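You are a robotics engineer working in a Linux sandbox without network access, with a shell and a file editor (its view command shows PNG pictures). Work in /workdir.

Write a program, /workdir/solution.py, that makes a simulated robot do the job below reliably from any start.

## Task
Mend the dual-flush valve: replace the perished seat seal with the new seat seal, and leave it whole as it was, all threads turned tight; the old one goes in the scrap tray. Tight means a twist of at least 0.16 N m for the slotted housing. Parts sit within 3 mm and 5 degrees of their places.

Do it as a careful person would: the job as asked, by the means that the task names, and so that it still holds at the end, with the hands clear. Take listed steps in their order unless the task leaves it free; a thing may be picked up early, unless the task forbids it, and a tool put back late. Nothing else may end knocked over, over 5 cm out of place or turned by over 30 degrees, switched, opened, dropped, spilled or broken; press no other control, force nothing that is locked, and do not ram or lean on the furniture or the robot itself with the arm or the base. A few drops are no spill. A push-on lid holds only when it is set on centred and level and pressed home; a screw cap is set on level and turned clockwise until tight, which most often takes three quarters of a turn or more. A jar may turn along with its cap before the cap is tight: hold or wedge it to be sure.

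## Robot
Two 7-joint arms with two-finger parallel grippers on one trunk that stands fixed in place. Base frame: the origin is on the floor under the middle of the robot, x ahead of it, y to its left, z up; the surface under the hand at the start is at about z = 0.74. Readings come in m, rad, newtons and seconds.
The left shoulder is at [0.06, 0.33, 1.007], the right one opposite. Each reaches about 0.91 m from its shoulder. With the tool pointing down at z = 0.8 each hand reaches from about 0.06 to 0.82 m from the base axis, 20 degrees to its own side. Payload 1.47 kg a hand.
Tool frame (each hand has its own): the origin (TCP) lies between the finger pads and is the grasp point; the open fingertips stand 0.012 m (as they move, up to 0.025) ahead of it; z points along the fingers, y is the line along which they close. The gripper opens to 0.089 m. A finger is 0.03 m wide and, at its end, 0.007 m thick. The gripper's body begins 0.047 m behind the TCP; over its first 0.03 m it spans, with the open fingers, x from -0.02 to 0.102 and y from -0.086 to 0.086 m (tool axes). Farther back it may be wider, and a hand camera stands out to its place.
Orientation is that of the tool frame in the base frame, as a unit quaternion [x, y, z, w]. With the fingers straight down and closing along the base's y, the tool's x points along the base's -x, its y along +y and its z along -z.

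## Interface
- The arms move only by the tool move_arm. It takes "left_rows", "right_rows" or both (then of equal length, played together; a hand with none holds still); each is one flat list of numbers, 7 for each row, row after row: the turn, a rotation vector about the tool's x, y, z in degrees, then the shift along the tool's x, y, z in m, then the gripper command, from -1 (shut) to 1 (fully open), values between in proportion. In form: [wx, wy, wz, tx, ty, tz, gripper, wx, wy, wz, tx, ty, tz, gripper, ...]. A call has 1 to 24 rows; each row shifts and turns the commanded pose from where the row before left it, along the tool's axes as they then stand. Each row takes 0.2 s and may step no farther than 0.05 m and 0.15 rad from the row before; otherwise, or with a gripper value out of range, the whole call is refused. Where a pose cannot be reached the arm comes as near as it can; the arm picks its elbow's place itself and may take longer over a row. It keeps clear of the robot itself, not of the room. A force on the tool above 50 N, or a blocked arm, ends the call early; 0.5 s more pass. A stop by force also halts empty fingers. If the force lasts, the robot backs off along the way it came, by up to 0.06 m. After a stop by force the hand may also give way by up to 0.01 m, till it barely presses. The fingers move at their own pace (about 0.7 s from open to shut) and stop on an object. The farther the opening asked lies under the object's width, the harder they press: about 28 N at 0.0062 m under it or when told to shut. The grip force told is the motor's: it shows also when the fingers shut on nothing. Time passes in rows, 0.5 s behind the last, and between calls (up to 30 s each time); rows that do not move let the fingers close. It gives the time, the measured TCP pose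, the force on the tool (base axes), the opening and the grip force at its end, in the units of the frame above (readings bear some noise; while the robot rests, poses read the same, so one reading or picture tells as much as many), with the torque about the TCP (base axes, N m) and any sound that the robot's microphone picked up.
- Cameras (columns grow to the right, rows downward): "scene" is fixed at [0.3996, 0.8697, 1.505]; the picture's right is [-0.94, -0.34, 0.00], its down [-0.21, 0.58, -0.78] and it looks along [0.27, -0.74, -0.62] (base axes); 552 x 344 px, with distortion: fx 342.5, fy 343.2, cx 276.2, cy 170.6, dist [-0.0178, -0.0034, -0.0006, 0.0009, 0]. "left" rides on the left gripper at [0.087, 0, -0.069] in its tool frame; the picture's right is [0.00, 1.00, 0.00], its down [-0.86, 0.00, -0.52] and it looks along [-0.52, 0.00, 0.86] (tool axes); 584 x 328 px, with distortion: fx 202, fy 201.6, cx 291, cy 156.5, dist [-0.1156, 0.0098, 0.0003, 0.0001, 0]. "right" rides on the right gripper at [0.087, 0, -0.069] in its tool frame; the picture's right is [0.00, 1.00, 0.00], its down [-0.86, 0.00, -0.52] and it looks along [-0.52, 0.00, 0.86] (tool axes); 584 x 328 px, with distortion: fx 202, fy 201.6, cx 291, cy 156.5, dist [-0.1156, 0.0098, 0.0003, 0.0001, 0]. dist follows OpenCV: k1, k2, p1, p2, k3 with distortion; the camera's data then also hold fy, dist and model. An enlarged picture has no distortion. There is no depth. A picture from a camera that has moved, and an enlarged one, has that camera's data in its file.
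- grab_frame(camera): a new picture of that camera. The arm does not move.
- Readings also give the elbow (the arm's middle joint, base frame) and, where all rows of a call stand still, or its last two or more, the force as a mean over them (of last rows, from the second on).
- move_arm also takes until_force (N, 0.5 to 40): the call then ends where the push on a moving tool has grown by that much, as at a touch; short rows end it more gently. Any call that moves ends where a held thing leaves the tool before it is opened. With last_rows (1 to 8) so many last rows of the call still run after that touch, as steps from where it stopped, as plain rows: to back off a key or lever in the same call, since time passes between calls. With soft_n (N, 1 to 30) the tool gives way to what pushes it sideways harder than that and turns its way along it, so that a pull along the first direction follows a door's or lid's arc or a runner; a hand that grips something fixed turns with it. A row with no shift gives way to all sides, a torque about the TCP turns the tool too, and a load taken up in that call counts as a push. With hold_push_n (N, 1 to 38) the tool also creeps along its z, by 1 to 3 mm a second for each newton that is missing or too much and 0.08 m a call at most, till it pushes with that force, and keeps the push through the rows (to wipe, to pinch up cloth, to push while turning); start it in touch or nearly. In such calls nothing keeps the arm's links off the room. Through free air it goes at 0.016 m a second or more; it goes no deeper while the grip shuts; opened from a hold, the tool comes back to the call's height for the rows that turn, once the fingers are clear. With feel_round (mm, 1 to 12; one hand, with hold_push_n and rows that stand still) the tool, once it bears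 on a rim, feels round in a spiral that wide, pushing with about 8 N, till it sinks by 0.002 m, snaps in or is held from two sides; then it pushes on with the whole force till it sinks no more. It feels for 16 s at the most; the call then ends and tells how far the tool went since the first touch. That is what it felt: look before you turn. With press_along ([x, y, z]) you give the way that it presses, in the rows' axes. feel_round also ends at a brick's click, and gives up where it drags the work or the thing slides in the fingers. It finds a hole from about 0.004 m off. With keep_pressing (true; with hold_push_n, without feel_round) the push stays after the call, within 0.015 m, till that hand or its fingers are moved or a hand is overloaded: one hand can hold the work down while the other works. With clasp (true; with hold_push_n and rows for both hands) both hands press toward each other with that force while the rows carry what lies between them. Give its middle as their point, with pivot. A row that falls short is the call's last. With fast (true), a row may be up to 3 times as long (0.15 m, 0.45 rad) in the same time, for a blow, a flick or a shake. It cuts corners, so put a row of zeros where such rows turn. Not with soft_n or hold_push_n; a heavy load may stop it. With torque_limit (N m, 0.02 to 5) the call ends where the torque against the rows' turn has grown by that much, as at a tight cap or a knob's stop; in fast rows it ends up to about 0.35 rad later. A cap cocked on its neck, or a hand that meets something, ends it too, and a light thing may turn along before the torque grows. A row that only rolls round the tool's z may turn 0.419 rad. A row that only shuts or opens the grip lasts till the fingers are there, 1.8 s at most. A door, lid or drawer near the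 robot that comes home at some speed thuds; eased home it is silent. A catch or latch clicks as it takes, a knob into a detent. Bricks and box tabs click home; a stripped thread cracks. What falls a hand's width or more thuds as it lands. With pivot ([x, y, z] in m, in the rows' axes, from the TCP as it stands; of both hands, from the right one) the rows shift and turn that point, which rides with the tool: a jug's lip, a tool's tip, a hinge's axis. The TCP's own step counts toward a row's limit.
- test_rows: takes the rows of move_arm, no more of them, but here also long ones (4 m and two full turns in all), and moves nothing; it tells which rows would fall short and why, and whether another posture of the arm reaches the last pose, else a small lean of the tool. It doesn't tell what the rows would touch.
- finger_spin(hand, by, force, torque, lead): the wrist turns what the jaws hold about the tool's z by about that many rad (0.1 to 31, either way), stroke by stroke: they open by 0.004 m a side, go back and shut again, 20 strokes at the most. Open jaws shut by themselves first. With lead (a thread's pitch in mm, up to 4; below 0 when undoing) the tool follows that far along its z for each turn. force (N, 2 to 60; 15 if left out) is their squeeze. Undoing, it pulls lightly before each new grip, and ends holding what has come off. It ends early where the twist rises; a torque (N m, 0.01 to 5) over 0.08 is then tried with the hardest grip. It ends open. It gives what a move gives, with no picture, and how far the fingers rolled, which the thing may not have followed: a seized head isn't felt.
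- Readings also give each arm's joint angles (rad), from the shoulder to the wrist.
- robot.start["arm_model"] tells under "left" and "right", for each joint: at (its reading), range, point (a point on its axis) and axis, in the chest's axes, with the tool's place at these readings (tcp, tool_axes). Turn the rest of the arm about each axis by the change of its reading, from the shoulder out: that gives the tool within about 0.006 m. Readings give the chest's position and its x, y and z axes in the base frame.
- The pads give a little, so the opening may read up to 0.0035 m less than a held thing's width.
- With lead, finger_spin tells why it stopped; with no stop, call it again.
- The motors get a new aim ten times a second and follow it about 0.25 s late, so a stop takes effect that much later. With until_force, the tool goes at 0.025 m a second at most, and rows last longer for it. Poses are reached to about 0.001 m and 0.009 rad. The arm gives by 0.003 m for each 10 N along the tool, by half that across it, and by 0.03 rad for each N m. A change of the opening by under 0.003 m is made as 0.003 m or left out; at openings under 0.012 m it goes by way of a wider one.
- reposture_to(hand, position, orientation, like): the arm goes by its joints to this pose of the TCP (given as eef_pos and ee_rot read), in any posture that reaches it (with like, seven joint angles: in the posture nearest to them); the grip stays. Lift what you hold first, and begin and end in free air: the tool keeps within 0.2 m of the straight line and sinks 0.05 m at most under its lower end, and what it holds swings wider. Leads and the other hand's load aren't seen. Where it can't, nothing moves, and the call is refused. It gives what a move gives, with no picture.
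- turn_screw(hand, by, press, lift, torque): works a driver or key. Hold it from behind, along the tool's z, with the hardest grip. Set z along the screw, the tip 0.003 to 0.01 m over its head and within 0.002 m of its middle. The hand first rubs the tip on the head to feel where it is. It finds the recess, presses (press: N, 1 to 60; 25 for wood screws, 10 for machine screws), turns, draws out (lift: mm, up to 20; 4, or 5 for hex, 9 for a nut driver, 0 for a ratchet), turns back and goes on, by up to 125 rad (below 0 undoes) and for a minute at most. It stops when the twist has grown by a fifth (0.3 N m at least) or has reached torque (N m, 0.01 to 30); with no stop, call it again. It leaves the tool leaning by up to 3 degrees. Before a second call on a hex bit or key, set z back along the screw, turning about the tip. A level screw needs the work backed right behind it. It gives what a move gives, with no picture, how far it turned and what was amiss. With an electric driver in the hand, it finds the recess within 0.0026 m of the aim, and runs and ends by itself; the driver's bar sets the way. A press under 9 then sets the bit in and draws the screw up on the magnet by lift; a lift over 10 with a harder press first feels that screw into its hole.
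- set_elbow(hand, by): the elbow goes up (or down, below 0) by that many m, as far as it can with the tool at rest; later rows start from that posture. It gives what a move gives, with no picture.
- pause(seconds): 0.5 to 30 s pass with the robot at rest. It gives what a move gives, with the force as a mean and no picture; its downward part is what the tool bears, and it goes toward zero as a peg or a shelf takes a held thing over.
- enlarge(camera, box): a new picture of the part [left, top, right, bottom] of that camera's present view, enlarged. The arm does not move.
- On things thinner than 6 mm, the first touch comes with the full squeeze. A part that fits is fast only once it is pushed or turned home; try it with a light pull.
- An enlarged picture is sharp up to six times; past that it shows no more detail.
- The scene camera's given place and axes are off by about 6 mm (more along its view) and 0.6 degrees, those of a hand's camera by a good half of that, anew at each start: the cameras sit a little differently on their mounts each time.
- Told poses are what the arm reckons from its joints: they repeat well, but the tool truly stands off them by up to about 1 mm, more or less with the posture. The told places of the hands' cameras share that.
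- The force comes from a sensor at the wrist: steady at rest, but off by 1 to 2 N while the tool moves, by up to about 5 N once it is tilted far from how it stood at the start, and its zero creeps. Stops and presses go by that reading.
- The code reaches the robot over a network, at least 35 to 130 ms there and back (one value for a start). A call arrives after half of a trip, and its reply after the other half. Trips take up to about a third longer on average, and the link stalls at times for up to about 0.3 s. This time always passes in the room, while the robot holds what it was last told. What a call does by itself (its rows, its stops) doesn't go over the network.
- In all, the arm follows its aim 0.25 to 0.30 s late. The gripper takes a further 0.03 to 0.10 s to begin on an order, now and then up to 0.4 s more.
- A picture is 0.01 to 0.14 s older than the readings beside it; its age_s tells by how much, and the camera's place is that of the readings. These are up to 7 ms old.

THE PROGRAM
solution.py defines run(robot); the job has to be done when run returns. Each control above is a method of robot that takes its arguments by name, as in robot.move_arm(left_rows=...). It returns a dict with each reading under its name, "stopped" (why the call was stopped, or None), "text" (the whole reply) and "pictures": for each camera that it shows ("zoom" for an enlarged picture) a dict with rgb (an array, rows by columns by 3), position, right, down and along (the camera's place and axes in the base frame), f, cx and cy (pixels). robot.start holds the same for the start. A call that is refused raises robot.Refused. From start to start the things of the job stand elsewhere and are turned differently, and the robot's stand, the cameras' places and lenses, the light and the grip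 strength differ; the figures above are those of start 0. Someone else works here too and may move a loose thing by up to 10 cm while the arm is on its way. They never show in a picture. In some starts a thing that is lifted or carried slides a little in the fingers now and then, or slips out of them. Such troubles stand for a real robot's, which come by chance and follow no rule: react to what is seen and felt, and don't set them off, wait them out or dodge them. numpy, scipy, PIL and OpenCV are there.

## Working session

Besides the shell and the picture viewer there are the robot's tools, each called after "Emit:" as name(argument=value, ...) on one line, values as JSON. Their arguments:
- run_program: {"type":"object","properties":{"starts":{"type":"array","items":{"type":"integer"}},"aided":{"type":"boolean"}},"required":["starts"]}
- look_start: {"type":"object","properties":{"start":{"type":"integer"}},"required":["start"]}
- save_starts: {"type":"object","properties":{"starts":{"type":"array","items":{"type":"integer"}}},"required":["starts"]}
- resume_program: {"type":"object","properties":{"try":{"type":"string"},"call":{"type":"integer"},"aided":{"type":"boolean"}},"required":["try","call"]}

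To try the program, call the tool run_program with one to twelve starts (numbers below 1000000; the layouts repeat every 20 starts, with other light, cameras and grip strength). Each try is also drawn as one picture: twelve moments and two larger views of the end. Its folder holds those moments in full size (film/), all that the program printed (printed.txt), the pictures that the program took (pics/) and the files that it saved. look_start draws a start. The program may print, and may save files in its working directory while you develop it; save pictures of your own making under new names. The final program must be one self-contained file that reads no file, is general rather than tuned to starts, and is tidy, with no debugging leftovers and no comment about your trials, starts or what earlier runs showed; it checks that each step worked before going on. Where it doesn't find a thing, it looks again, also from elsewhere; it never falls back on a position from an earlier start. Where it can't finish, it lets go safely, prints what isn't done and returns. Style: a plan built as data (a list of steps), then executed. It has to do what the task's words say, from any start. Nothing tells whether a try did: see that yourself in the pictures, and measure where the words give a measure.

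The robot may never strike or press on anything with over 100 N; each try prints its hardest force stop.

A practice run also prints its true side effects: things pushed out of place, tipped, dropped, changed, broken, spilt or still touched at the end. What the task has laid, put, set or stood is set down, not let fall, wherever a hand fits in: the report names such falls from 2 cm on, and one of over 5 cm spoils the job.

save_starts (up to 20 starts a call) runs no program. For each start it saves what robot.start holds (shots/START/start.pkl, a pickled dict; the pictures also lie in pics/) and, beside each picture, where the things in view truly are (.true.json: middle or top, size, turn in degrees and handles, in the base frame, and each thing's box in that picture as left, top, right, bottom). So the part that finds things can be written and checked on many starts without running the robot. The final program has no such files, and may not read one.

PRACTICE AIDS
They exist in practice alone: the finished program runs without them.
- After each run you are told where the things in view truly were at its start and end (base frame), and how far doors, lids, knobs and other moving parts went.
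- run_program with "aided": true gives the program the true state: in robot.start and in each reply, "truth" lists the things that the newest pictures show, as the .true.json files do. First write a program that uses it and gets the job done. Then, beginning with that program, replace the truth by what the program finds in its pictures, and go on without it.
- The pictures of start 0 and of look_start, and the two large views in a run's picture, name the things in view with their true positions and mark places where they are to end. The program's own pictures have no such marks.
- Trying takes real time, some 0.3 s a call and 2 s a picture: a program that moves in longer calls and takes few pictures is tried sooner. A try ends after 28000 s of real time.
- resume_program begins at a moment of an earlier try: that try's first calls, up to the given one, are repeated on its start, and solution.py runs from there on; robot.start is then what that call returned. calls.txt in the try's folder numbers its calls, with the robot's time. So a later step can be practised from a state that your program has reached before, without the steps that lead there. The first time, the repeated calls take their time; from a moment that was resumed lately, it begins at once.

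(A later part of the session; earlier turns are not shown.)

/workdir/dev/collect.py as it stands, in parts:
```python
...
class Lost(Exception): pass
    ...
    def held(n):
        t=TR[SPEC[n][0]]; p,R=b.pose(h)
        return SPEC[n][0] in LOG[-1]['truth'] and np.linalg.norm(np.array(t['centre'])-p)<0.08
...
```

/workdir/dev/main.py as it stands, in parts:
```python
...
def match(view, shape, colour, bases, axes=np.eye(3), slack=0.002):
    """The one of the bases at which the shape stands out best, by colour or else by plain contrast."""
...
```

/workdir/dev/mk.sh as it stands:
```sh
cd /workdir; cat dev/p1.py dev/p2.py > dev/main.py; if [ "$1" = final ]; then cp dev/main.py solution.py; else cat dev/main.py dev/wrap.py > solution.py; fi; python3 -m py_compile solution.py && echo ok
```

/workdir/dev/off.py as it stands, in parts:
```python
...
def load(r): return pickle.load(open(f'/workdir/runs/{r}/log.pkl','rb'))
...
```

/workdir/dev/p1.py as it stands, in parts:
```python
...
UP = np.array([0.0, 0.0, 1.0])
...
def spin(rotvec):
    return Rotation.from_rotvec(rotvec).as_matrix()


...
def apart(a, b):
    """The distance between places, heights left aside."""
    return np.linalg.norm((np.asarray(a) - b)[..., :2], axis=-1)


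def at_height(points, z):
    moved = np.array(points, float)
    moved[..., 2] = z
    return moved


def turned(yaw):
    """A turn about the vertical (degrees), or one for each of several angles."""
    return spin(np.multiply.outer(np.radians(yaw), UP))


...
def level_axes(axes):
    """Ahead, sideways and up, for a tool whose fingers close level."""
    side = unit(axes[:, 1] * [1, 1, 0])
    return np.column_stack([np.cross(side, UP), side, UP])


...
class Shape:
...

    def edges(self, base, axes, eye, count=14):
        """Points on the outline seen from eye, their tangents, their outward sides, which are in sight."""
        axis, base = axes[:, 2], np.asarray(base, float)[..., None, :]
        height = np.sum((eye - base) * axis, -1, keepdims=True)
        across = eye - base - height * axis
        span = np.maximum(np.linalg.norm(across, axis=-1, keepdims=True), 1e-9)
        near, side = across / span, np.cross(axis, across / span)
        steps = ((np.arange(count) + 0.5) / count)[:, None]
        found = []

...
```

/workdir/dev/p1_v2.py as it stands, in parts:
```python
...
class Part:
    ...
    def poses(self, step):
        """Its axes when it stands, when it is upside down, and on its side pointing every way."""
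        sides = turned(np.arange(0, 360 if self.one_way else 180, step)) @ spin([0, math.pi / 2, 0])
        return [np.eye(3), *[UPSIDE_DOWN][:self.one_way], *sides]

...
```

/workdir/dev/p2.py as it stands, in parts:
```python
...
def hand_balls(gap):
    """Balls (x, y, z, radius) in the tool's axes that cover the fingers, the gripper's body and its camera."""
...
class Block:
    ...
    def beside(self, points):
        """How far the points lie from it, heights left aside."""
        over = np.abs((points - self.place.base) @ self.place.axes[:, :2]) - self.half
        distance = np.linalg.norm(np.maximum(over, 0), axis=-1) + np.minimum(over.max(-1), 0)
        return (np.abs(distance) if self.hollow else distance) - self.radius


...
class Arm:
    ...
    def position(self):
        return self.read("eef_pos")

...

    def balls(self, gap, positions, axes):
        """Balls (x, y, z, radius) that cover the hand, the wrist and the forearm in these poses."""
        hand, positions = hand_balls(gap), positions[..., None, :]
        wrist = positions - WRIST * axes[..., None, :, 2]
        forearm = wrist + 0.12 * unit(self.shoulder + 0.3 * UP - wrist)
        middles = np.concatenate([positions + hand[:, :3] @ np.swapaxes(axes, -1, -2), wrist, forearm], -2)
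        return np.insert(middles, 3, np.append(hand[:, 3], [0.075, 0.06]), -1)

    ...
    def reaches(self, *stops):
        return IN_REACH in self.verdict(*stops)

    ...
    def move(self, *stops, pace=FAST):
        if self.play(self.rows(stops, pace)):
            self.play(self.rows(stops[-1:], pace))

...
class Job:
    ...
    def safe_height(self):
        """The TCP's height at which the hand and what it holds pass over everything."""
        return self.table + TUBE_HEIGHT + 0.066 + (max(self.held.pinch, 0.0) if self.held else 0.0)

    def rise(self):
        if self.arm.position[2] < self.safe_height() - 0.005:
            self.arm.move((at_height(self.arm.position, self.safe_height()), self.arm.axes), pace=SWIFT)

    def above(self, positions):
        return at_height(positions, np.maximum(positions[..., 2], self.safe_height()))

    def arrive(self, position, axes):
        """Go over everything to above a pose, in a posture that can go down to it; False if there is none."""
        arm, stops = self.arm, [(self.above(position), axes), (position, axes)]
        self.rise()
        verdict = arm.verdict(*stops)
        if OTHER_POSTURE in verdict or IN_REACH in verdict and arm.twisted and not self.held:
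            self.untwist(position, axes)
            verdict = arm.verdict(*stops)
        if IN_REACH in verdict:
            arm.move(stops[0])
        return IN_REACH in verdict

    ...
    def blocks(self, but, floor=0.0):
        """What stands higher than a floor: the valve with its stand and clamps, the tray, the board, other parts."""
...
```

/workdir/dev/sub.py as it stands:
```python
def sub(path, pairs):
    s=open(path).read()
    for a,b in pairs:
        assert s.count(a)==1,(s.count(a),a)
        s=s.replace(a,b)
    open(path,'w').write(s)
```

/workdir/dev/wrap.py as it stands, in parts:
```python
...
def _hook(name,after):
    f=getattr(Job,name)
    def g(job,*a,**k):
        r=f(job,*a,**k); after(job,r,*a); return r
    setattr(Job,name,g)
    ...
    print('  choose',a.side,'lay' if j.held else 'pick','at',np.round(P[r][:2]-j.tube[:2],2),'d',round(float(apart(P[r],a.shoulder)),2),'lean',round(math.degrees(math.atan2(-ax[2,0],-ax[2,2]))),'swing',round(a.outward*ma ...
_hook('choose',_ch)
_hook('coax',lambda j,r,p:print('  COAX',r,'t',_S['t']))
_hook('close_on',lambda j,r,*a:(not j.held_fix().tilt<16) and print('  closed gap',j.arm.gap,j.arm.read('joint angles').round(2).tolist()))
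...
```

Emit:
run_program(starts=[154,12,1031,1045,18,1024,1083,1084,1075,1047,1058,6], aided=true)

```text
start 154: the program ran to its end; ended at 712 s after 465 calls; force stops 0; side effects: none; picture: runs/062_start154/film.png
truly, at the start (base frame, m): new seat seal middle [0.597, 0.277, 0.76], turned -55.0 degrees; stop collar middle [0.61, -0.04, 0.934], turned -90.0 degrees; slotted housing middle [0.61, -0.04, 0.865], turned -90.0 degrees; top cap middle [0.61, -0.04, 0.974], turned -90.0 degrees; perished seat seal middle [0.61, -0.04, 0.825], turned -90.0 degrees; scrap top [0.652, -0.28, 0.744], turned -89.0 degrees
truly, at the end (base frame, m): new seat seal middle [0.61, -0.041, 0.825], turned -84.0 degrees; stop collar middle [0.61, -0.039, 0.934], turned -90.0 degrees; slotted housing middle [0.61, -0.04, 0.865], turned -67.0 degrees; top cap middle [0.61, -0.04, 0.974], turned -90.0 degrees; perished seat seal middle [0.648, -0.282, 0.748], turned -113.0 degrees; scrap top [0.654, -0.279, 0.744], turned -89.0 degrees
The valve is mended.

start 12: the program ran to its end; ended at 709 s after 463 calls; force stops 0; side effects: none; picture: runs/062_start12/film.png
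truly, at the start (base frame, m): new seat seal middle [0.623, 0.573, 0.76], turned -108.0 degrees; stop collar middle [0.61, 0.26, 0.934], turned -90.0 degrees; slotted housing middle [0.61, 0.26, 0.865], turned -90.0 degrees; top cap middle [0.61, 0.26, 0.974], turned -90.0 degrees; scrap top [0.673, 0.003, 0.744], turned -80.0 degrees
truly, at the end (base frame, m): ballast ring middle [0.609, 0.26, 0.891], turned -90.0 degrees; stop collar middle [0.61, 0.26, 0.934], turned -90.0 degrees; slotted housing middle [0.61, 0.26, 0.865], turned -69.0 degrees; top cap middle [0.61, 0.26, 0.974], turned -117.0 degrees; perished seat seal middle [0.667, 0.006, 0.748], turned -120.0 degrees; scrap top [0.673, 0.003, 0.744], turned -80.0 degrees
Trouble while trying to press on the top cap: the top cap isn't where it seemed to be
The valve is mended.

start 1031: the program ran to its end; ended at 747 s after 470 calls; force stops 0; side effects: none; picture: runs/062_start1031/film.png
truly, at the start (base frame, m): new seat seal middle [0.625, 0.311, 0.76], turned -71.0 degrees; stop collar middle [0.61, 0.06, 0.934], turned -90.0 degrees; slotted housing middle [0.61, 0.06, 0.865], turned -90.0 degrees; top cap middle [0.61, 0.06, 0.974], turned -90.0 degrees; scrap top [0.628, -0.193, 0.744], turned -88.0 degrees
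truly, at the end (base frame, m): new seat seal middle [0.61, 0.06, 0.825], turned -94.0 degrees; lift disc middle [0.61, 0.06, 0.837], turned -90.0 degrees; stop collar middle [0.61, 0.059, 0.934], turned -90.0 degrees; slotted housing middle [0.61, 0.06, 0.865], turned -67.0 degrees; top cap middle [0.61, 0.06, 0.974], turned -90.0 degrees; perished seat seal middle [0.62, -0.197, 0.748], turned -113.0 degrees; scrap top [0.629, -0.193, 0.744], turned -88.0 degrees
The valve is mended.

start 1045: the program ran to its end; ended at 728 s after 453 calls; force stops 0; side effects: none; picture: runs/062_start1045/film.png
truly, at the start (base frame, m): new seat seal middle [0.623, 0.428, 0.76], turned -80.0 degrees; stop collar middle [0.61, 0.16, 0.934], turned -90.0 degrees; slotted housing middle [0.61, 0.16, 0.865], turned -90.0 degrees; top cap middle [0.61, 0.16, 0.974], turned -90.0 degrees; scrap top [0.593, -0.108, 0.744], turned -75.0 degrees
truly, at the end (base frame, m): new seat seal middle [0.609, 0.16, 0.825], turned -106.0 degrees; lift disc middle [0.611, 0.16, 0.837], turned -90.0 degrees; half-flush float middle [0.61, 0.159, 0.865], turned -89.0 degrees; ballast ring middle [0.61, 0.16, 0.891], turned -90.0 degrees; stop collar middle [0.611, 0.16, 0.934], turned -90.0 degrees; slotted housing middle [0.61, 0.16, 0.865], turned -67.0 degrees; top cap middle [0.61, 0.16, 0.974], turned -90.0 degrees; perished seat seal middle [0.591, -0.101, 0.748], turned -118.0 degrees; scrap top [0.594, -0.108, 0.744], turned -75.0 degrees
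The valve is mended.

start 18: the program ran to its end; ended at 779 s after 511 calls; force stops 0; side effects: none; picture: runs/062_start18/film.png
truly, at the start (base frame, m): new seat seal middle [0.646, 0.307, 0.76], turned -70.0 degrees; stop collar middle [0.61, 0.01, 0.934], turned -90.0 degrees; slotted housing middle [0.61, 0.01, 0.865], turned -90.0 degrees; top cap middle [0.61, 0.01, 0.974], turned -90.0 degrees; perished seat seal middle [0.61, 0.01, 0.825], turned -90.0 degrees; scrap top [0.594, -0.237, 0.744], turned -67.0 degrees
truly, at the end (base frame, m): new seat seal middle [0.61, 0.01, 0.825], turned -97.0 degrees; lift disc middle [0.609, 0.01, 0.837], turned -91.0 degrees; stop collar middle [0.61, 0.01, 0.934], turned -92.0 degrees; slotted housing middle [0.61, 0.01, 0.865], turned -71.0 degrees; top cap middle [0.61, 0.01, 0.974], turned -90.0 degrees; perished seat seal middle [0.587, -0.241, 0.748], turned -111.0 degrees; scrap top [0.595, -0.236, 0.744], turned -67.0 degrees
Trouble while trying to fit the lift disc: the lift disc doesn't sit right in the fingers
The valve is mended.

start 1024: the program ran to its end; ended at 777 s after 487 calls; force stops 0; side effects: none; picture: runs/062_start1024/film.png
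truly, at the start (base frame, m): new seat seal middle [0.676, 0.093, 0.76], turned -84.0 degrees; stop collar middle [0.66, -0.19, 0.934], turned -90.0 degrees; slotted housing middle [0.66, -0.19, 0.865], turned -90.0 degrees; top cap middle [0.66, -0.19, 0.974], turned -90.0 degrees; scrap top [0.68, -0.416, 0.744], turned -89.0 degrees
truly, at the end (base frame, m): new seat seal middle [0.66, -0.19, 0.825], turned -105.0 degrees; stop collar middle [0.66, -0.189, 0.934], turned -68.0 degrees; slotted housing middle [0.66, -0.19, 0.865], turned -67.0 degrees; top cap middle [0.66, -0.19, 0.974], turned -90.0 degrees; perished seat seal middle [0.672, -0.416, 0.748], turned -108.0 degrees; scrap top [0.681, -0.416, 0.744], turned -89.0 degrees
Trouble while trying to take off the stop collar: stopped in row 19 (right hand): the held thing left the tool; the commanded pose is now the measured one
The valve is mended.

start 1083: the program ran to its end; ended at 810 s after 649 calls; force stops 0; side effects: dv cap on the floor; picture: runs/062_start1083/film.png
truly, at the start (base frame, m): new seat seal middle [0.609, 0.276, 0.76], turned -63.0 degrees; stop collar middle [0.61, -0.04, 0.934], turned -90.0 degrees; slotted housing middle [0.61, -0.04, 0.865], turned -90.0 degrees; top cap middle [0.61, -0.04, 0.974], turned -90.0 degrees; scrap top [0.659, -0.313, 0.744], turned -70.0 degrees
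truly, at the end (base frame, m): new seat seal middle [0.609, 0.276, 0.76], turned -63.0 degrees; stop collar middle [0.61, -0.04, 0.934], turned -90.0 degrees; slotted housing middle [0.61, -0.04, 0.865], turned -90.0 degrees; perished seat seal middle [0.61, -0.04, 0.825], turned -90.0 degrees; scrap top [0.659, -0.313, 0.744], turned -70.0 degrees
Trouble while trying to take off the top cap: stopped in row 5 (left hand): the held thing left the tool; the commanded pose is now the measured one
Trouble while trying to take off the top cap: the top cap isn't where it seemed to be
Trouble while trying to take off the top cap: the top cap isn't where it seemed to be
Trouble while trying to take off the top cap: the top cap isn't where it seemed to be
Trouble while trying to take off the top cap: the top cap isn't where it seemed to be
Trouble while trying to take off the top cap: the top cap isn't where it seemed to be
Trouble while trying to take off the top cap: the fingers missed the top cap
Not done: take off the top cap; take off the stop collar; unscrew the housing; take off the housing; take off the ballast ring; take off the float; take off the lift disc

start 1084: the program ran to its end; ended at 693 s after 457 calls; force stops 0; side effects: none; picture: runs/062_start1084/film.png
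truly, at the start (base frame, m): new seat seal middle [0.676, 0.093, 0.76], turned -84.0 degrees; stop collar middle [0.66, -0.19, 0.934], turned -90.0 degrees; slotted housing middle [0.66, -0.19, 0.865], turned -90.0 degrees; top cap middle [0.66, -0.19, 0.974], turned -90.0 degrees; scrap top [0.68, -0.416, 0.744], turned -89.0 degrees
truly, at the end (base frame, m): new seat seal middle [0.659, -0.19, 0.825], turned -105.0 degrees; stop collar middle [0.66, -0.19, 0.934], turned -89.0 degrees; slotted housing middle [0.66, -0.19, 0.865], turned -66.0 degrees; top cap middle [0.66, -0.19, 0.974], turned -91.0 degrees; perished seat seal middle [0.67, -0.417, 0.748], turned -109.0 degrees; scrap top [0.681, -0.416, 0.744], turned -89.0 degrees
The valve is mended.

start 1075: the program ran to its end; ended at 742 s after 658 calls; force stops 0; side effects: dv weight on the floor; picture: runs/062_start1075/film.png
truly, at the start (base frame, m): new seat seal middle [0.664, 0.16, 0.76], turned -109.0 degrees; stop collar middle [0.66, -0.09, 0.934], turned -90.0 degrees; slotted housing middle [0.66, -0.09, 0.865], turned -90.0 degrees; top cap middle [0.66, -0.09, 0.974], turned -90.0 degrees; scrap top [0.686, -0.385, 0.744], turned -80.0 degrees
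truly, at the end (base frame, m): new seat seal middle [0.664, 0.16, 0.76], turned -109.0 degrees; lift disc middle [0.66, -0.09, 0.837], turned -90.0 degrees; half-flush float middle [0.66, -0.09, 0.865], turned -90.0 degrees; stop collar middle [0.52, -0.248, 0.749], turned -102.0 degrees; slotted housing middle [0.423, 0.251, 0.8], turned -39.0 degrees; top cap middle [0.481, -0.088, 0.751], turned -83.0 degrees; perished seat seal middle [0.66, -0.09, 0.825], turned -90.0 degrees; scrap top [0.686, -0.385, 0.744], turned -80.0 degrees
Trouble while trying to take off the ballast ring: the ballast ring isn't where it seemed to be
Trouble while trying to take off the ballast ring: the hand can't get at the place of the ballast ring
Trouble while trying to take off the ballast ring: the hand can't get at the place of the ballast ring
Trouble while trying to take off the ballast ring: the ballast ring isn't where it seemed to be
Trouble while trying to take off the ballast ring: something is in the hand's way
Trouble while trying to take off the ballast ring: something is in the hand's way
Trouble while trying to take off the ballast ring: something is in the hand's way
Not done: take off the ballast ring; take off the float; take off the lift disc; lay the perished seal in the scrap tray; see that the valve stands where it stood; fit th

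start 1047: the program ran to its end; ended at 746 s after 484 calls; force stops 0; side effects: none; picture: runs/062_start1047/film.png
truly, at the start (base frame, m): new seat seal middle [0.641, 0.372, 0.76], turned -82.0 degrees; stop collar middle [0.61, 0.06, 0.934], turned -90.0 degrees; slotted housing middle [0.61, 0.06, 0.865], turned -90.0 degrees; top cap middle [0.61, 0.06, 0.974], turned -90.0 degrees; scrap top [0.657, -0.233, 0.744], turned -59.0 degrees
truly, at the end (base frame, m): new seat seal middle [0.611, 0.06, 0.825], turned -112.0 degrees; lift disc middle [0.609, 0.06, 0.837], turned -89.0 degrees; stop collar middle [0.61, 0.06, 0.934], turned -89.0 degrees; slotted housing middle [0.61, 0.06, 0.865], turned -69.0 degrees; top cap middle [0.61, 0.06, 0.974], turned -89.0 degrees; perished seat seal middle [0.65, -0.237, 0.748], turned -115.0 degrees; scrap top [0.658, -0.233, 0.744], turned -59.0 degrees
Trouble while trying to fit the ballast ring: the fingers missed the ballast ring
The valve is mended.

start 1058: the program ran to its end; ended at 680 s after 546 calls; force stops 0; side effects: dv cap on the floor; picture: runs/062_start1058/film.png
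truly, at the start (base frame, m): new seat seal middle [0.646, 0.307, 0.76], turned -70.0 degrees; stop collar middle [0.61, 0.01, 0.934], turned -90.0 degrees; slotted housing middle [0.61, 0.01, 0.865], turned -90.0 degrees; top cap middle [0.61, 0.01, 0.974], turned -90.0 degrees; perished seat seal middle [0.61, 0.01, 0.825], turned -90.0 degrees; scrap top [0.594, -0.237, 0.744], turned -67.0 degrees
truly, at the end (base frame, m): lift disc middle [0.61, 0.01, 0.837], turned -90.0 degrees; stop collar middle [0.61, 0.01, 0.934], turned -90.0 degrees; slotted housing middle [0.61, 0.01, 0.865], turned -90.0 degrees; perished seat seal middle [0.61, 0.01, 0.825], turned -90.0 degrees; scrap top [0.594, -0.237, 0.744], turned -67.0 degrees
Trouble while trying to take off the top cap: the top cap is nowhere to be seen
Trouble while trying to take off the top cap: the top cap is nowhere to be seen
Trouble while trying to take off the top cap: the top cap isn't where it seemed to be
Trouble while trying to take off the top cap: the top cap isn't where it seemed to be
Trouble while trying to take off the top cap: the fingers missed the top cap
Trouble while trying to take off the top cap: the top cap is nowhere to be seen
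Trouble while trying to take off the top cap: the top cap isn't where it seemed to be
Not done: take off the top cap; take off the stop collar; unscrew the housing; take off the housing; take off the ballast ring; take off the float; take off the lift disc

start 6: the program ran to its end; ended at 719 s after 470 calls; force stops 0; side effects: none; picture: runs/062_start6/film.png
truly, at the start (base frame, m): new seat seal middle [0.654, -0.029, 0.76], turned -91.0 degrees; stop collar middle [0.61, -0.34, 0.934], turned -90.0 degrees; slotted housing middle [0.61, -0.34, 0.865], turned -90.0 degrees; top cap middle [0.61, -0.34, 0.974], turned -90.0 degrees; scrap top [0.592, -0.584, 0.744], turned -75.0 degrees
truly, at the end (base frame, m): new seat seal middle [0.611, -0.34, 0.825], turned -118.0 degrees; stop collar middle [0.61, -0.34, 0.934], turned -91.0 degrees; slotted housing middle [0.61, -0.34, 0.865], turned -72.0 degrees; top cap middle [0.61, -0.34, 0.974], turned -91.0 degrees; perished seat seal middle [0.585, -0.578, 0.748], turned -106.0 degrees; scrap top [0.593, -0.584, 0.744], turned -75.0 degrees
The valve is mended.
```

```bash
cd /workdir; for s in 1083 1058; do echo == $s; awk '/# take off the top cap/,0' runs/062_start$s/dev.txt | cut -c1-230 | head -12; done; echo == 1075;  awk '/# take off the ballast/,0' runs/062_start1075/dev.txt | cut -c1-230 | head -12; echo == 1024;  awk '/# take off the stop/,0' runs/062_start1024/dev.txt | cut -c1-230 | head -10; cat > dev/cl.py <<'EOF'
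import pickle,sys,numpy as np
C=pickle.load(open(f'runs/{sys.argv[1]}/calls.pkl','rb')); t0,t1=map(float,sys.argv[2:4]); side=sys.argv[4]
for n,st,k,r in C:
    if 't' in r and t0<r['t']<t1 and f'{side}_eef_pos' in r:
        print(round(r['t'],1),n,k if n!='enlarge' else '',np.round(r[f'{side}_eef_pos'],4),r[f'{side}_finger_gap'],r[f'{side}_gripper_force'],r[f'{side}_contact_force'],(r.get('stopped') or '')[:70],r.get('heard',''))
EOF
```

```text
== 1083
# take off the top cap t=22.6 call=21
   ! t=34.4 ['heard: pop']
  hand top cap t=35.5 q=0.77 tilt=1.3 err=[0.2, 0.4, -0.9] T=0 yaw=-90.0
     slide [-0.6, 0.1, -0.9] gap 0.0302 gf 27.5
  choose right lay at [-0.19 -0.  ] d 0.46 lean 43 swing 16 room 67.4 of 222.3 cost 0.018 spent 1
   ! t=40.9 ['heard: thud', 'stopped in row 5 (right hand): the held thing left the tool; the commanded pose is now the measured one']
Trouble while trying to take off the top cap: stopped in row 5 (right hand): the held thing left the tool; the commanded pose is now the measured one
  LOSS top cap t 43.6 hand at [-0.18   0.     0.146] now (array([-0.273, -0.038,  0.011]), 0) True
  mouth g=0.87 q=0.83 shift [0.5, 0.5, 0.0] err [0.4, 0.4, 0.1]
  spot top cap t=56.2 q=1.00 tilt=0.0 err=[-0.1, 0.3, 0.1] T=0 yaw=-127.0
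  exam top cap t=56.2 q=0.86 tilt=0.0 err=[-0.6, 0.1, -0.7] T=0 yaw=-127.0
  choose left pick at [-0.28 -0.03] d 0.49 lean 42 swing 16 room 155.7 of 169.1 cost 0.0 spent 2
== 1058
# take off the top cap t=18.3 call=18
   ! t=29.6 ['heard: pop']
  hand top cap t=30.6 q=0.71 tilt=1.4 err=[0.5, -0.3, 0.6] T=0 yaw=-90.0
     slide [-1.6, -0.0, -0.6] gap 0.0304 gf 27.9
  choose left lay at [-0.18  0.  ] d 0.49 lean 44 swing 16 room 65.6 of 243.5 cost 0.018 spent 1
   ! t=35.4 ['heard: thud', 'stopped in row 5 (left hand): the held thing left the tool; the commanded pose is now the measured one']
Trouble while trying to take off the top cap: stopped in row 5 (left hand): the held thing left the tool; the commanded pose is now the measured one
  LOSS top cap t 38.1 hand at [-0.18  -0.001  0.148] now (array([-0.699,  0.316, -0.724]), 90) True
  mouth g=0.92 q=0.82 shift [0.5, 0.2, 0.0] err [0.7, -0.1, 0.5]
  spot top cap t=50.3 NONE true=([-0.23, 0.319, 0.016], 90) seen=True
  spot top cap t=51.7 NONE true=([-0.23, 0.319, 0.016], 90) seen=True
  spot top cap t=53.9 NONE true=([-0.23, 0.319, 0.016], 90) seen=True
== 1075
# take off the ballast ring t=164.2 call=112
  hand ballast r t=179.1 q=0.84 tilt=0.7 err=[0.4, 1.5, 1.4] T=0 yaw=-90.0
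     slide [-0.2, 0.0, 0.0] gap 0.0356 gf 28.0
   ! t=182.1 ['heard: thud', 'stopped in row 5 (right hand): the held thing left the tool; the commanded pose is now the measured one']
Trouble while trying to take off the ballast ring: stopped in row 5 (right hand): the held thing left the tool; the commanded pose is now the measured one
  LOSS ballast ring t 184.7 hand at [-0.121  0.081  0.277] now (array([-0.455,  0.898, -0.723]), 90) True
  mouth g=0.82 q=0.71 shift [0.4, -0.3, 0.0] err [1.4, 1.2, 1.2]
  spot ballast r t=192.9 q=0.50 tilt=90.0 err=[7.6, -920.2, 759.2] T=90 yaw=-85.0 ax=0
  exam ballast r t=192.9 NONE true=([0.206, 0.81, 0.018], 90) seen=False
  spot ballast r t=192.9 NONE true=([0.206, 0.81, 0.018], 90) seen=False
  spot ballast r t=195.2 q=1.00 tilt=0.0 err=[53.8, -469.0, 729.2] T=90 yaw=-85.0
  exam ballast r t=198.5 NONE true=([0.206, 0.81, 0.018], 90) seen=False
== 1024
# take off the stop collar t=49.4 call=41
  hand stop coll t=63.6 q=0.84 tilt=0.5 err=[0.2, -0.1, 0.3] T=0 yaw=-90.0
     slide [0.4, -0.0, 0.4] gap 0.0381 gf 27.5
  choose right lay at [-0.15  0.16] d 0.54 lean 43 swing 16 room 30.6 of 276.7 cost 0.025 spent 1
   ! t=73.2 ['stopped in row 19 (right hand): the held thing left the tool; the commanded pose is now the measured one']
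Trouble while trying to take off the stop collar: stopped in row 19 (right hand): the held thing left the tool; the commanded pose is now the measured one
  LOSS stop collar t 75.9 hand at [-0.139  0.161  0.058] now (array([-0.123,  0.165,  0.009]), 0) True
  mouth g=0.80 q=0.76 shift [-0.0, 0.7, -0.0] err [0.5, 1.0, 0.3]
  spot stop coll t=87.0 q=1.00 tilt=0.0 err=[0.6, -0.0, 0.3] T=0 yaw=-68.0
  exam stop coll t=87.0 q=0.96 tilt=0.0 err=[0.5, -0.2, -0.4] T=0 yaw=-68.0
```

```bash
cd /workdir; grep -v "NONE" runs/062_start1083/dev.txt | sed -n 20,34p | cut -c1-230; python3 dev/cl.py 062_start1083 30 45 right;  python3 dev/cl.py 062_start1083 60 85 left; echo; python3 dev/cl.py 062_start1058 26 39 left; echo; python3 dev/cl.py 062_start1075 172 185 right; echo; python3 dev/cl.py 062_start1024 56 76 right
```

```text
  choose left pick at [-0.28 -0.03] d 0.49 lean 42 swing 16 room 155.7 of 169.1 cost 0.0 spent 2
  near top cap t=75.8 q=0.98 tilt=0.0 err=[-1.2, -0.7, -0.2] T=0 yaw=-127.0
  hand top cap t=84.3 q=0.84 tilt=1.3 err=[-1.2, -0.6, -0.2] T=1 yaw=-127.0
     slide [0.5, 0.0, 0.8] gap 0.031 gf 27.6
   ! t=86.8 ['heard: thud', 'stopped in row 5 (left hand): the held thing left the tool; the commanded pose is now the measured one']
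Trouble while trying to take off the top cap: stopped in row 5 (left hand): the held thing left the tool; the commanded pose is now the measured one
  LOSS top cap t 89.5 hand at [-0.275 -0.038  0.279] now (array([-0.259,  0.022, -0.729]), 0) True
  mouth g=0.88 q=0.76 shift [0.4, 0.3, 0.0] err [0.3, 0.1, 0.1]
  spot top cap t=127.5 q=0.50 tilt=90.0 err=[65.3, 705.1, 744.6] T=0 yaw=-109.0 ax=-120
  exam top cap t=130.8 q=0.35 tilt=90.0 err=[622.1, 329.4, 744.6] T=0 yaw=-109.0 ax=-137
  spot top cap t=146.2 q=0.53 tilt=90.0 err=[475.2, 588.9, 744.6] T=0 yaw=-109.0 ax=-160
  spot top cap t=177.3 q=0.55 tilt=90.0 err=[341.0, 610.5, 744.6] T=0 yaw=-109.0 ax=-80
  exam top cap t=181.0 q=0.20 tilt=90.0 err=[651.8, 246.1, 745.4] T=0 yaw=-109.0 ax=-88
  choose left pick at [-0.27  0.72] d 0.44 lean 22 swing -9 room 320.6 of 390.8 cost 0.05 spent 2
Trouble while trying to take off the top cap: the top cap isn't where it seemed to be
31.2 move_arm {'until_force': 6} [ 0.605  -0.0402  0.9943] 0.0482 0.1 [-0.9, -0.1, 0.7]  
32.9 move_arm {} [ 0.6052 -0.0407  0.9939] 0.0302 27.9 [-0.8, -1.2, 0.7]  
34.4 move_arm {'until_force': 25} [ 0.6052 -0.0406  1.0086] 0.0302 27.6 [-0.9, -0.2, 0.8]  pop
35.5 move_arm {} [ 0.6052 -0.0407  1.0274] 0.0302 27.5 [-0.8, -0.4, 0.5]  
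37.0 move_arm {} [ 0.6048 -0.0411  1.0473] 0.0302 28.1 [-0.8, -0.3, 0.7]  
39.0 move_arm {} [ 0.4249 -0.0416  1.0466] 0.0302 27.8 [-0.5, -0.1, 1.0]  
40.9 move_arm {} [ 0.4253 -0.042   0.9176] 0.0 22.1 [-0.8, -0.2, 0.8] stopped in row 5 (right hand): the held thing left the tool; the comma thud
43.6 pause {'seconds': 2} [ 0.4252 -0.0418  0.9177] 0.0 22.6 [-0.7, -0.1, 0.9]  
62.7 move_arm {} [0.3598 0.4296 1.1692] 0.0889 0.0 [-0.2, -0.1, 0.0]  
63.6 move_arm {} [0.3598 0.4296 1.1692] 0.0889 0.0 [-0.1, 0.2, 0.1]  
64.5 move_arm {} [0.3598 0.4296 1.1692] 0.0889 0.1 [-0.2, 0.0, -0.1]  
69.2 move_arm {} [ 0.3333 -0.0745  1.0463] 0.0479 0.1 [-0.9, -0.5, -0.1]  
71.0 move_arm {} [ 0.332  -0.0755  0.9103] 0.0479 0.0 [-1.3, -0.6, -0.5]  
75.8 move_arm {'until_force': 8} [ 0.3312 -0.0746  0.8107] 0.0479 0.1 [-1.0, -0.4, 0.1]  
77.8 move_arm {'until_force': 6} [ 0.3313 -0.0744  0.8108] 0.0479 0.1 [-0.8, -0.6, 0.0]  
80.1 move_arm {'until_force': 4} [ 0.3316 -0.0747  0.7751] 0.0479 0.0 [-1.1, -0.6, -0.2]  
81.2 move_arm {'until_force': 3} [ 0.3316 -0.0736  0.7698] 0.0479 0.1 [-1.0, -0.3, 0.1]  
82.4 move_arm {} [ 0.3313 -0.0738  0.7698] 0.031 27.8 [-1.2, -0.4, 0.0]  
84.3 move_arm {} [ 0.3309 -0.0737  0.7994] 0.031 27.6 [-1.0, -0.4, -0.4]  

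26.9 move_arm {'until_force': 6} [0.6064 0.0107 0.9943] 0.0488 0.1 [-0.6, 0.1, 0.1]  
28.1 move_arm {} [0.6063 0.011  0.9942] 0.0304 28.2 [-0.8, 0.6, 0.2]  
29.6 move_arm {'until_force': 25} [0.6059 0.0106 1.0082] 0.0304 28.1 [0.3, 0.6, -0.1]  pop
30.6 move_arm {} [0.6054 0.0106 1.0276] 0.0304 27.9 [-0.2, 0.1, 0.0]  
32.0 move_arm {} [0.6058 0.0108 1.048 ] 0.0304 27.9 [0.0, -0.1, 0.2]  
33.8 move_arm {} [0.4258 0.012  1.0463] 0.0304 28.1 [-0.1, -0.1, -0.1]  
35.4 move_arm {} [0.4257 0.0107 0.9196] 0.0 22.4 [0.5, 0.4, 0.2] stopped in row 5 (left hand): the held thing left the tool; the comman thud
38.1 pause {'seconds': 2} [0.4257 0.0106 0.9193] 0.0 22.9 [0.1, 0.4, 0.1]  thud

174.3 move_arm {'until_force': 6} [ 0.6553 -0.0883  0.9153] 0.0528 0.1 [1.2, -0.8, -0.8]  
175.3 move_arm {} [ 0.6554 -0.0886  0.9157] 0.0356 27.7 [1.1, -1.0, 0.0]  
176.7 move_arm {'until_force': 14} [ 0.6554 -0.0886  0.9289] 0.0356 28.4 [1.1, -1.0, -1.4]  
179.1 move_arm {} [ 0.6552 -0.0882  1.0272] 0.0356 28.0 [1.1, -0.7, -1.4]  
180.6 move_arm {} [ 0.6551 -0.0888  1.047 ] 0.0356 27.7 [1.2, -1.1, -1.2]  
182.1 move_arm {} [ 0.535  -0.009   1.0481] 0.0 22.8 [1.4, -0.9, -0.5] stopped in row 5 (right hand): the held thing left the tool; the comma thud
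184.7 pause {'seconds': 2} [ 0.535  -0.0089  1.0481] 0.0 22.6 [1.3, -0.8, -0.9]  thud

58.7 move_arm {'until_force': 6} [ 0.655  -0.1885  0.955 ] 0.0547 0.1 [-0.7, -1.1, 0.6]  
60.5 move_arm {} [ 0.6545 -0.1889  0.9549] 0.0381 27.7 [-1.1, -1.0, 0.3]  
62.0 move_arm {'until_force': 14} [ 0.6545 -0.189   0.9694] 0.0381 27.8 [-0.9, -0.9, 0.1]  
63.6 move_arm {} [ 0.6545 -0.1887  1.0266] 0.0381 27.5 [-1.1, -1.2, 0.5]  
65.3 move_arm {} [ 0.6543 -0.1885  1.0464] 0.0381 27.7 [-1.2, -1.1, 0.5]  
67.3 move_arm {} [ 0.516  -0.0319  1.0477] 0.0377 26.8 [-0.1, -0.8, 0.5]  
69.0 move_arm {} [ 0.5162 -0.0321  0.9181] 0.0377 27.3 [-0.1, -0.4, 1.0]  
73.2 move_arm {'until_force': 8} [ 0.5157 -0.0307  0.8276] 0.0 22.2 [0.0, -0.6, 0.8] stopped in row 19 (right hand): the held thing left the tool; the comm 
75.9 pause {'seconds': 2} [ 0.5156 -0.0306  0.8278] 0.0 22.5 [-0.3, -1.1, 0.9]  
```

```bash
cd /workdir; for r in runs/0[3-6]*_start*; do f=$r/dev.txt; [ -f $f ] || f=$r/printed.txt; grep -H -A1 "^Trouble.*left the tool\|^Trouble.*left the fingers" $f 2>/dev/null | grep -v "^--" | sed 's/runs.//; s/.dev.txt//; s/.printed.txt//; s/Trouble while trying to//; s/the commanded pose is now the measured one//; s/the held thing left the tool/LEFT/' | cut -c1-170; done | tail -90
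```

```text
044_start100-  LOSS new seat seal t 446.4 hand at [0.013 0.295 0.065] now (array([0.014, 0.298, 0.022]), 8) True
045_start95: take off the lift disc: stopped in row 13 (right hand): LEFT; 
045_start95-  LOSS lift disc t 260.8 hand at [0.001 0.    0.259] now None False
045_start99: take off the lift disc: stopped in row 9 (right hand): LEFT; 
045_start99-  LOSS lift disc t 276.0 hand at [-0.119  0.419  0.105] now (array([-0.119,  0.425,  0.007]), 0) True
046_start18: take off the stop collar: stopped in row 19 (left hand): LEFT; 
046_start18-  LOSS stop collar t 70.5 hand at [-0.18  -0.122  0.055] now (array([-0.176, -0.125,  0.008]), 0) True
046_start67: fit the lift disc: stopped in row 1 (left hand): LEFT; 
046_start67-  LOSS lift disc t 392.6 hand at [-0.098  0.431  0.277] now (array([-0.311,  0.621,  0.008]), 0) True
046_start97: take off the float: stopped in row 24 (right hand): LEFT; 
046_start97-  LOSS half-flush float t 227.3 hand at [-0.16  -0.38   0.029] now (array([-0.096, -0.409,  0.023]), 90) True
047_start107: take off the ballast ring: stopped in row 4 (left hand): LEFT; 
047_start107-The valve is mended.
047_start110: take off the ballast ring: stopped in row 7 (right hand): LEFT; 
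047_start110-The valve is mended.
047_start111: take off the ballast ring: stopped in row 4 (left hand): LEFT; 
047_start111: take off the lift disc: stopped in row 13 (left hand): LEFT; 
047_start111-The valve is mended.
047_start113: fit the ballast ring: stopped in row 6 (left hand): LEFT; 
047_start113-The valve is mended.
048_start107: take off the ballast ring: stopped in row 15 (left hand): LEFT; 
048_start107-  LOSS ballast ring t 196.9 hand at [-0.1    0.16   0.076] now (array([-0.103,  0.16 ,  0.005]), 0) True
048_start107: fit the new seal: stopped in row 1 (left hand): LEFT; 
048_start107-  LOSS new seat seal t 390.7 hand at [0.032 0.312 0.066] now (array([0.036, 0.305, 0.02 ]), 25) True
048_start110: fit the lift disc: stopped in row 7 (right hand): LEFT; 
048_start110-  LOSS lift disc t 399.9 hand at [-0.095  0.22   0.278] now (array([-0.089,  0.265,  0.012]), 166) True
048_start111: take off the top cap: stopped in row 5 (left hand): LEFT; 
048_start111-  LOSS top cap t 38.6 hand at [-0.18  -0.02   0.147] now (array([-0.217, -0.006,  0.016]), 90) True
048_start111: fit the new seal: stopped in row 3 (left hand): LEFT; 
048_start111-  LOSS new seat seal t 534.4 hand at [0.014 0.251 0.17 ] now (array([0.012, 0.253, 0.022]), 7) True
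048_start112: lay the perished seal in the scrap tray: stopped in row 7 (left hand): LEFT; 
048_start112-  LOSS perished seat seal t 304.5 hand at [-0.216 -0.07   0.324] now (array([-0.141, -0.015,  0.003]), 0) True
050_start113: trial 1: stopped in row 1 (left hand): LEFT; 
050_start113-  LOSS new seat seal t 378.5 hand at [0.007 0.295 0.068] now (array([0.006, 0.277, 0.02 ]), 26) True
050_start113: trial 7: stopped in row 1 (left hand): LEFT; 
050_start113-  LOSS new seat seal t 1346.7 hand at [0.013 0.312 0.064] now (array([0.017, 0.308, 0.02 ]), 155) True
050_start113: trial 8: stopped in row 3 (left hand): LEFT; 
050_start113-  LOSS new seat seal t 1494.7 hand at [0.003 0.309 0.184] now (array([0.009, 0.311, 0.02 ]), 154) True
050_start113: trial 14: stopped in row 13 (left hand): LEFT; 
050_start113-  LOSS new seat seal t 2045.6 hand at [-0.32  -0.401  0.091] now (array([-0.289, -0.386,  0.004]), 180) True
050_start113: trial 16: stopped in row 1 (left hand): LEFT; 
050_start113-  LOSS new seat seal t 2237.2 hand at [0.017 0.294 0.064] now (array([0.013, 0.299, 0.02 ]), 155) True
050_start113:Trouble (test) stopped in row 5 (left hand): LEFT; 
050_start113-  LOSS new seat seal t 2525.1 hand at [-0.324 -0.377  0.279] now (array([-1.215, -1.27 , -0.716]), 90) True
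051_start112: trial 13: stopped in row 5 (left hand): LEFT; 
051_start112-  LOSS new seat seal t 1240.4 hand at [0.02  0.324 0.277] now (array([-0.003,  0.356,  0.009]), 180) True
052_start121: take off the float: stopped in row 4 (right hand): LEFT; 
052_start121-  LOSS half-flush float t 261.6 hand at [-0.18  -0.34   0.195] now (array([-0.181, -0.336,  0.019]), 180) True
052_start124: fit the float: stopped in row 5 (right hand): LEFT; 
052_start124-  LOSS half-flush float t 437.1 hand at [-0.2    0.302  0.275] now (array([-0.21 ,  0.301,  0.02 ]), 0) True
052_start124: fit the ballast ring: stopped in row 6 (right hand): LEFT; 
052_start124-  LOSS ballast ring t 512.2 hand at [-0.159  0.182  0.029] now (array([-0.161,  0.184,  0.006]), 0) True
052_start129: take off the ballast ring: stopped in row 4 (right hand): LEFT; 
052_start129-  LOSS ballast ring t 236.3 hand at [-0.079 -0.401  0.188] now (array([-0.085, -0.402,  0.006]), 0) True
052_start129: fit the ballast ring: the ballast ring has left the fingers
052_start129-  LOSS ballast ring t 715.9 hand at [-0.001  0.001  0.253] now (array([-0.067, -0.389,  0.022]), 90) True
053_start131: take off the stop collar: stopped in row 6 (left hand): LEFT; 
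053_start131-  LOSS stop collar t 69.3 hand at [-0.159 -0.141  0.277] now (array([-0.197, -0.108,  0.009]), 0) True
053_start131:Trouble (test) stopped in row 8 (left hand): LEFT; 
053_start131-  LOSS ballast ring t 549.5 hand at [-0.057 -0.024  0.278] now (array([-0.675, -0.272,  0.018]), 90) True
053_start133: take off the ballast ring: stopped in row 5 (left hand): LEFT; 
053_start133-  LOSS ballast ring t 197.8 hand at [-0.159  0.16   0.156] now (array([-0.162,  0.158,  0.006]), 0) True
053_start133: fetch 3: the top cap has left the fingers
053_start133-  LOSS top cap t 1970.9 hand at [-0.148  0.086  0.03 ] now (array([-0.148,  0.086,  0.041]), 0) True
053_start134:Trouble (test) stopped in row 4 (right hand): LEFT; 
053_start134-  LOSS ballast ring t 408.7 hand at [-0.22   0.241  0.193] now (array([-0.222,  0.24 ,  0.006]), 0) True
053_start134: trial 4 drum lift disc: stopped in row 4 (right hand): LEFT; 
053_start134-  LOSS lift disc t 1363.6 hand at [-0.027 -0.181  0.418] now (array([-0.026, -0.116,  0.008]), 0) True
053_start134: down 4: stopped in row 5 (right hand): LEFT; 
053_start134-  LOSS lift disc t 1407.4 hand at [-0.22   0.24   0.148] now (array([-0.207,  0.256,  0.008]), 0) True
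054_start140: down 2: stopped in row 5 (left hand): LEFT; 
054_start140-  LOSS half-flush float t 643.4 hand at [-0.321 -0.461  0.125] now (array([-0.26 , -0.543,  0.019]), 0) True
054_start140: down 8: stopped in row 1 (left hand): LEFT; 
054_start140-  LOSS top cap t 1134.2 hand at [-0.161 -0.079  0.147] now (array([-0.29 ,  0.063,  0.01 ]), 180) True
055_start147: take off the lift disc: stopped in row 7 (left hand): LEFT; 
055_start147-  LOSS lift disc t 561.9 hand at [-0.052  0.231  0.278] now (array([-0.043,  0.182,  0.008]), 0) True
055_start151: fit the new seal: the new seat seal has left the fingers
055_start151-  LOSS new seat seal t 561.2 hand at [0.015 0.25  0.064] now (array([0.015, 0.251, 0.063]), 1) True
056_start157: take off the ballast ring: stopped in row 9 (right hand): LEFT; 
056_start157-  LOSS ballast ring t 250.7 hand at [-0.001  0.002  0.257] now (array([-0.002, -0.   ,  0.151]), 0) True
062_start1024: take off the stop collar: stopped in row 19 (right hand): LEFT; 
062_start1024-  LOSS stop collar t 75.9 hand at [-0.139  0.161  0.058] now (array([-0.123,  0.165,  0.009]), 0) True
062_start1058: take off the top cap: stopped in row 5 (left hand): LEFT; 
062_start1058-  LOSS top cap t 38.1 hand at [-0.18  -0.001  0.148] now (array([-0.699,  0.316, -0.724]), 90) True
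062_start1075: take off the ballast ring: stopped in row 5 (right hand): LEFT; 
062_start1075-  LOSS ballast ring t 184.7 hand at [-0.121  0.081  0.277] now (array([-0.455,  0.898, -0.723]), 90) True
062_start1083: take off the top cap: stopped in row 5 (right hand): LEFT; 
062_start1083-  LOSS top cap t 43.6 hand at [-0.18   0.     0.146] now (array([-0.273, -0.038,  0.011]), 0) True
062_start1083: take off the top cap: stopped in row 5 (left hand): LEFT; 
062_start1083-  LOSS top cap t 89.5 hand at [-0.275 -0.038  0.279] now (array([-0.259,  0.022, -0.729]), 0) True
```

```bash
cd /workdir; cat > /tmp/c.py <<'EOF'
import re,glob,numpy as np
R=[]
for f in glob.glob('runs/*/dev.txt'):
    for l in open(f):
        m=re.match(r'\s+LOSS (.*) t [\d.]+ hand at \[(.*?)\] now \(array\(\[(.*?)\]\), (\d+)\)',l)
        if m:
            a=np.array(m[2].split(),float); b=np.array(m[3].split(','),float)
            if b[2]<0.035: R.append((m[1],a[2],np.hypot(*(b-a)[:2]),b[2]<-0.3,int(m[4])))
for lo,hi in ((0,0.08),(0.08,0.2),(0.2,0.5)):
    r=[x for x in R if lo<=x[1]<hi]; d=np.array([x[2] for x in r]); print(lo,hi,len(r),'floor',sum(x[3] for x in r),'dist pct',np.percentile(d,[50,75,90,95,100]).round(3),'on side',sum(60<x[4]<120 for x in r))
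for n in sorted({x[0] for x in R}):
    r=[x for x in R if x[0]==n and x[1]>0.12]; print(n,len(r),'floor',sum(x[3] for x in r),'>0.25',sum(x[2]>0.25 for x in r))
EOF
python3 /tmp/c.py; cat dev/moved.py | head -30
```

```text
0 0.08 23 floor 0 dist pct [0.006 0.016 0.076 0.077 0.135] on side 1
0.08 0.2 26 floor 1 dist pct [0.006 0.049 0.161 0.208 0.608] on side 4
0.2 0.5 264 floor 21 dist pct [0.097 0.192 0.389 0.663 2.211] on side 91
ballast ring 47 floor 6 >0.25 10
half-flush float 28 floor 3 >0.25 6
lift disc 31 floor 0 >0.25 1
new seat seal 22 floor 1 >0.25 2
perished seat seal 14 floor 0 >0.25 3
slotted housing 39 floor 2 >0.25 11
stop collar 46 floor 4 >0.25 7
top cap 55 floor 6 >0.25 9
import sys,glob,pickle,numpy as np
for pre in sys.argv[1:]:
  for f in sorted(glob.glob(f'/workdir/runs/{pre}*/log.pkl')):
    L=pickle.load(open(f,'rb')); last={}; out=[]
    for e in L:
        for n,t in e['truth'].items():
            c=np.array(t.get('centre',t.get('top')))
            if n in last and c[2]<0.9 and abs(c[2]-last[n][0][2])<0.02 and np.linalg.norm((c-last[n][0])[:2])>0.008: out.append(f"{n} {np.round((c-last[n][0])*1e3)} t={last[n][1]}..{e['t']} [{e['step']}/{e['tag']}]")
            last[n]=(c,e['t'])
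    print(f.split('/')[3],'; '.join(out))
```

```bash
cd /workdir; timeout 400 python3 dev/moved.py 062 045 046 | cut -c1-420
```

```text
062_start1024 
062_start1031 
062_start1045 
062_start1047 ballast ring [-14. -13.   0.] t=481.9..490.5 [fit the ballast ring/measure]; ballast ring [-49. -45.   0.] t=490.5..505.3 [fit the ballast ring/follow_valve]
062_start1058 top cap [-141.   -7.    0.] t=38.1..47.1 [take off the top cap/follow_valve]
062_start1075 dual-flush valve leaflet [12.  2.  0.] t=697.0..709.5 [take off the ballast ring/follow_valve]
062_start1083 
062_start1084 
062_start12 top cap [-82.  27.   0.] t=650.9..660.2 [press on the top cap/measure]
062_start154 
062_start18 
062_start6 
045_start12 
045_start13 
045_start15 lift disc [ 79. -14.   0.] t=364.0..373.3 [fit the lift disc/measure]
045_start16 
045_start17 
045_start18 lift disc [-50.  33.   0.] t=378.3..387.9 [fit the lift disc/measure]
045_start92 
045_start93 lift disc [-23. -78.   0.] t=382.4..392.2 [fit the lift disc/measure]
045_start95 
045_start96 lift disc [27. 45.  0.] t=389.4..398.9 [fit the lift disc/measure]
045_start97 stop collar [61. 35.  0.] t=722.3..731.2 [fit the stop collar/measure]
045_start99 
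046_start100 
046_start11 
046_start13 
046_start18 
046_start31 
046_start33 
046_start38 
046_start53 lift disc [70. 49.  0.] t=400.4..416.7 [fit the lift disc/follow_valve]
046_start67 lift disc [-198.  169.  -16.] t=387.5..390.0 [fit the lift disc/attempt]; lift disc [-12.  11. -14.] t=390.0..392.6 [fit the lift disc/attempt]; ballast ring [-77.  42.   0.] t=614.4..623.0 [fit the ballast ring/measure]
046_start7 lift disc [-62.  54.   0.] t=390.2..399.9 [fit the lift disc/measure]
046_start73 half-flush float [-39.  84.   0.] t=432.0..439.9 [fit the float/measure]
046_start97 half-flush float [-65.  30.  -3.] t=249.9..286.2 [take off the float/overlook]
```

```bash
cd /workdir; cp dev/p1.py dev/p1_v10.py; cp dev/p2.py dev/p2_v10.py; cat > /tmp/e.py <<'EOF'
import sys; sys.path.insert(0,'dev')
from sub import sub
sub('dev/p1.py',[
('''    def edges(self, base, axes, eye, count=14):
        """Points on the outline seen''','''    def hoops(self, fix):
        """Points all round its ends and its waist."""
        hoop = self.radius * turned(np.arange(0, 360, 30))[:, 0]
        return fix.base + np.concatenate([hoop + share * self.height * UP for share in (0, 0.5, 1)]) @ fix.axes.T

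    def edges(self, base, axes, eye, count=14):
        """Points on the outline seen'''),
])
sub('dev/p2.py',[
('''    def balls(self, gap, positions, axes):
        """Balls (x, y, z, radius) that cover the hand, the wrist and the forearm in these poses."""
        hand, positions = hand_balls(gap), positions[..., None, :]
''','''    def balls(self, gap, positions, axes, load=()):
        """Balls (x, y, z, radius) that cover the hand, the points of its load, wrist and forearm in these poses."""
        hand = np.vstack([hand_balls(gap), *([*point, 0.0] for point in load)])
        positions = positions[..., None, :]
'''),
('''    def arrive(self, position, axes):
        """Go over everything to above a pose, in a posture that can go down to it; False if there is none."""
        arm, stops = self.arm, [(self.above(position), axes), (position, axes)]
        self.rise()
''','''    def carrying_height(self, first, first_axes, last, last_axes):
        """The TCP's lowest height at which the hand and its part pass over everything between two poses."""
        shares = np.linspace(0, 1, 40)[:, None]
        positions = at_height(first + shares * (last - first), self.table)
        axes = first_axes @ spin(shares * Rotation.from_matrix(first_axes.T @ last_axes).as_rotvec())
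        balls = self.arm.balls(self.arm.gap, positions, axes, self.held.shape.hoops(self.hold))
        tops = np.max([block.top * (block.beside(balls[..., :3]) < balls[..., 3] + 0.025)
                       for block in self.blocks(self.held)], 0)
        return self.table + np.max(np.maximum(tops + 0.02, self.table + 0.05) + balls[..., 3] - balls[..., 2])

    def low_way(self, position, axes):
        """Stops on a way to above a pose that is high only at the tube, so that a part that slips doesn't fall far."""
        def way_off(place, axes):
            base = place + axes @ self.hold.base
            if apart(base, self.tube) > 0.02:
                return [], place
            top, back = place + max(self.tube[2] + 0.028 - base[2], 0.0) * UP, -level_axes(axes)[:, 0]
            return [(top, axes), (top + 0.065 * back, axes)], top + 0.125 * back

        (outward, first), (inward, last) = way_off(self.arm.position, self.arm.axes), way_off(position, axes)
        height = self.carrying_height(first, self.arm.axes, last, axes)
        return [*outward, (at_height(first, height), self.arm.axes), (at_height(last, height), axes), *inward[::-1]]

    def arrive(self, position, axes):
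        """Go over everything to above a pose, in a posture that can go down to it; False if there is none."""
        arm, stops = self.arm, [(self.above(position), axes), (position, axes)]
        if self.held and position[2] < self.safe_height() and apart(position, arm.position) > 0.02:
            way = self.low_way(position, axes)
            if arm.reaches(*way, (position, axes)):
                arm.move(*way)
                return True
        self.rise()
'''),
])
sub('dev/wrap.py',[
("_hook('choose',_ch)","_hook('choose',_ch)\n_hook('low_way',lambda j,r,*a:print('  lowway',len(r),'bottom',[round(float(p[2]+(ax@j.hold.base)[2]-j.table),3) for p,ax in r]))"),
])
EOF
python3 /tmp/e.py; awk 'length>120{print FILENAME": "FNR": "length}' dev/p1.py dev/p2.py; sh dev/mk.sh
```

```text
ok
```

```bash
cd /workdir; cat > /tmp/e.py <<'EOF'
import sys; sys.path.insert(0,'dev')
from sub import sub
sub('dev/p2.py',[
("""(top + 0.065 * back, axes)], top + 0.125 * back
""","""(top + 0.065 * back, axes)], at_height(top + 0.125 * back, self.table)
"""),
("""        height = self.carrying_height(first, self.arm.axes, last, axes)
""","""        height = max(self.carrying_height(first, self.arm.axes, last, axes), first[2])
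"""),
("""        if self.held and position[2] < self.safe_height() and apart(position, arm.position) > 0.02:
""","""        low = max(position[2], arm.position[2]) < self.safe_height() - 0.005
        if self.held and low and apart(position, arm.position) > 0.02:
"""),
])
EOF
python3 /tmp/e.py; awk 'length>120{print FILENAME": "FNR": "length}' dev/p1.py dev/p2.py; sh dev/mk.sh
```

```text
ok
```

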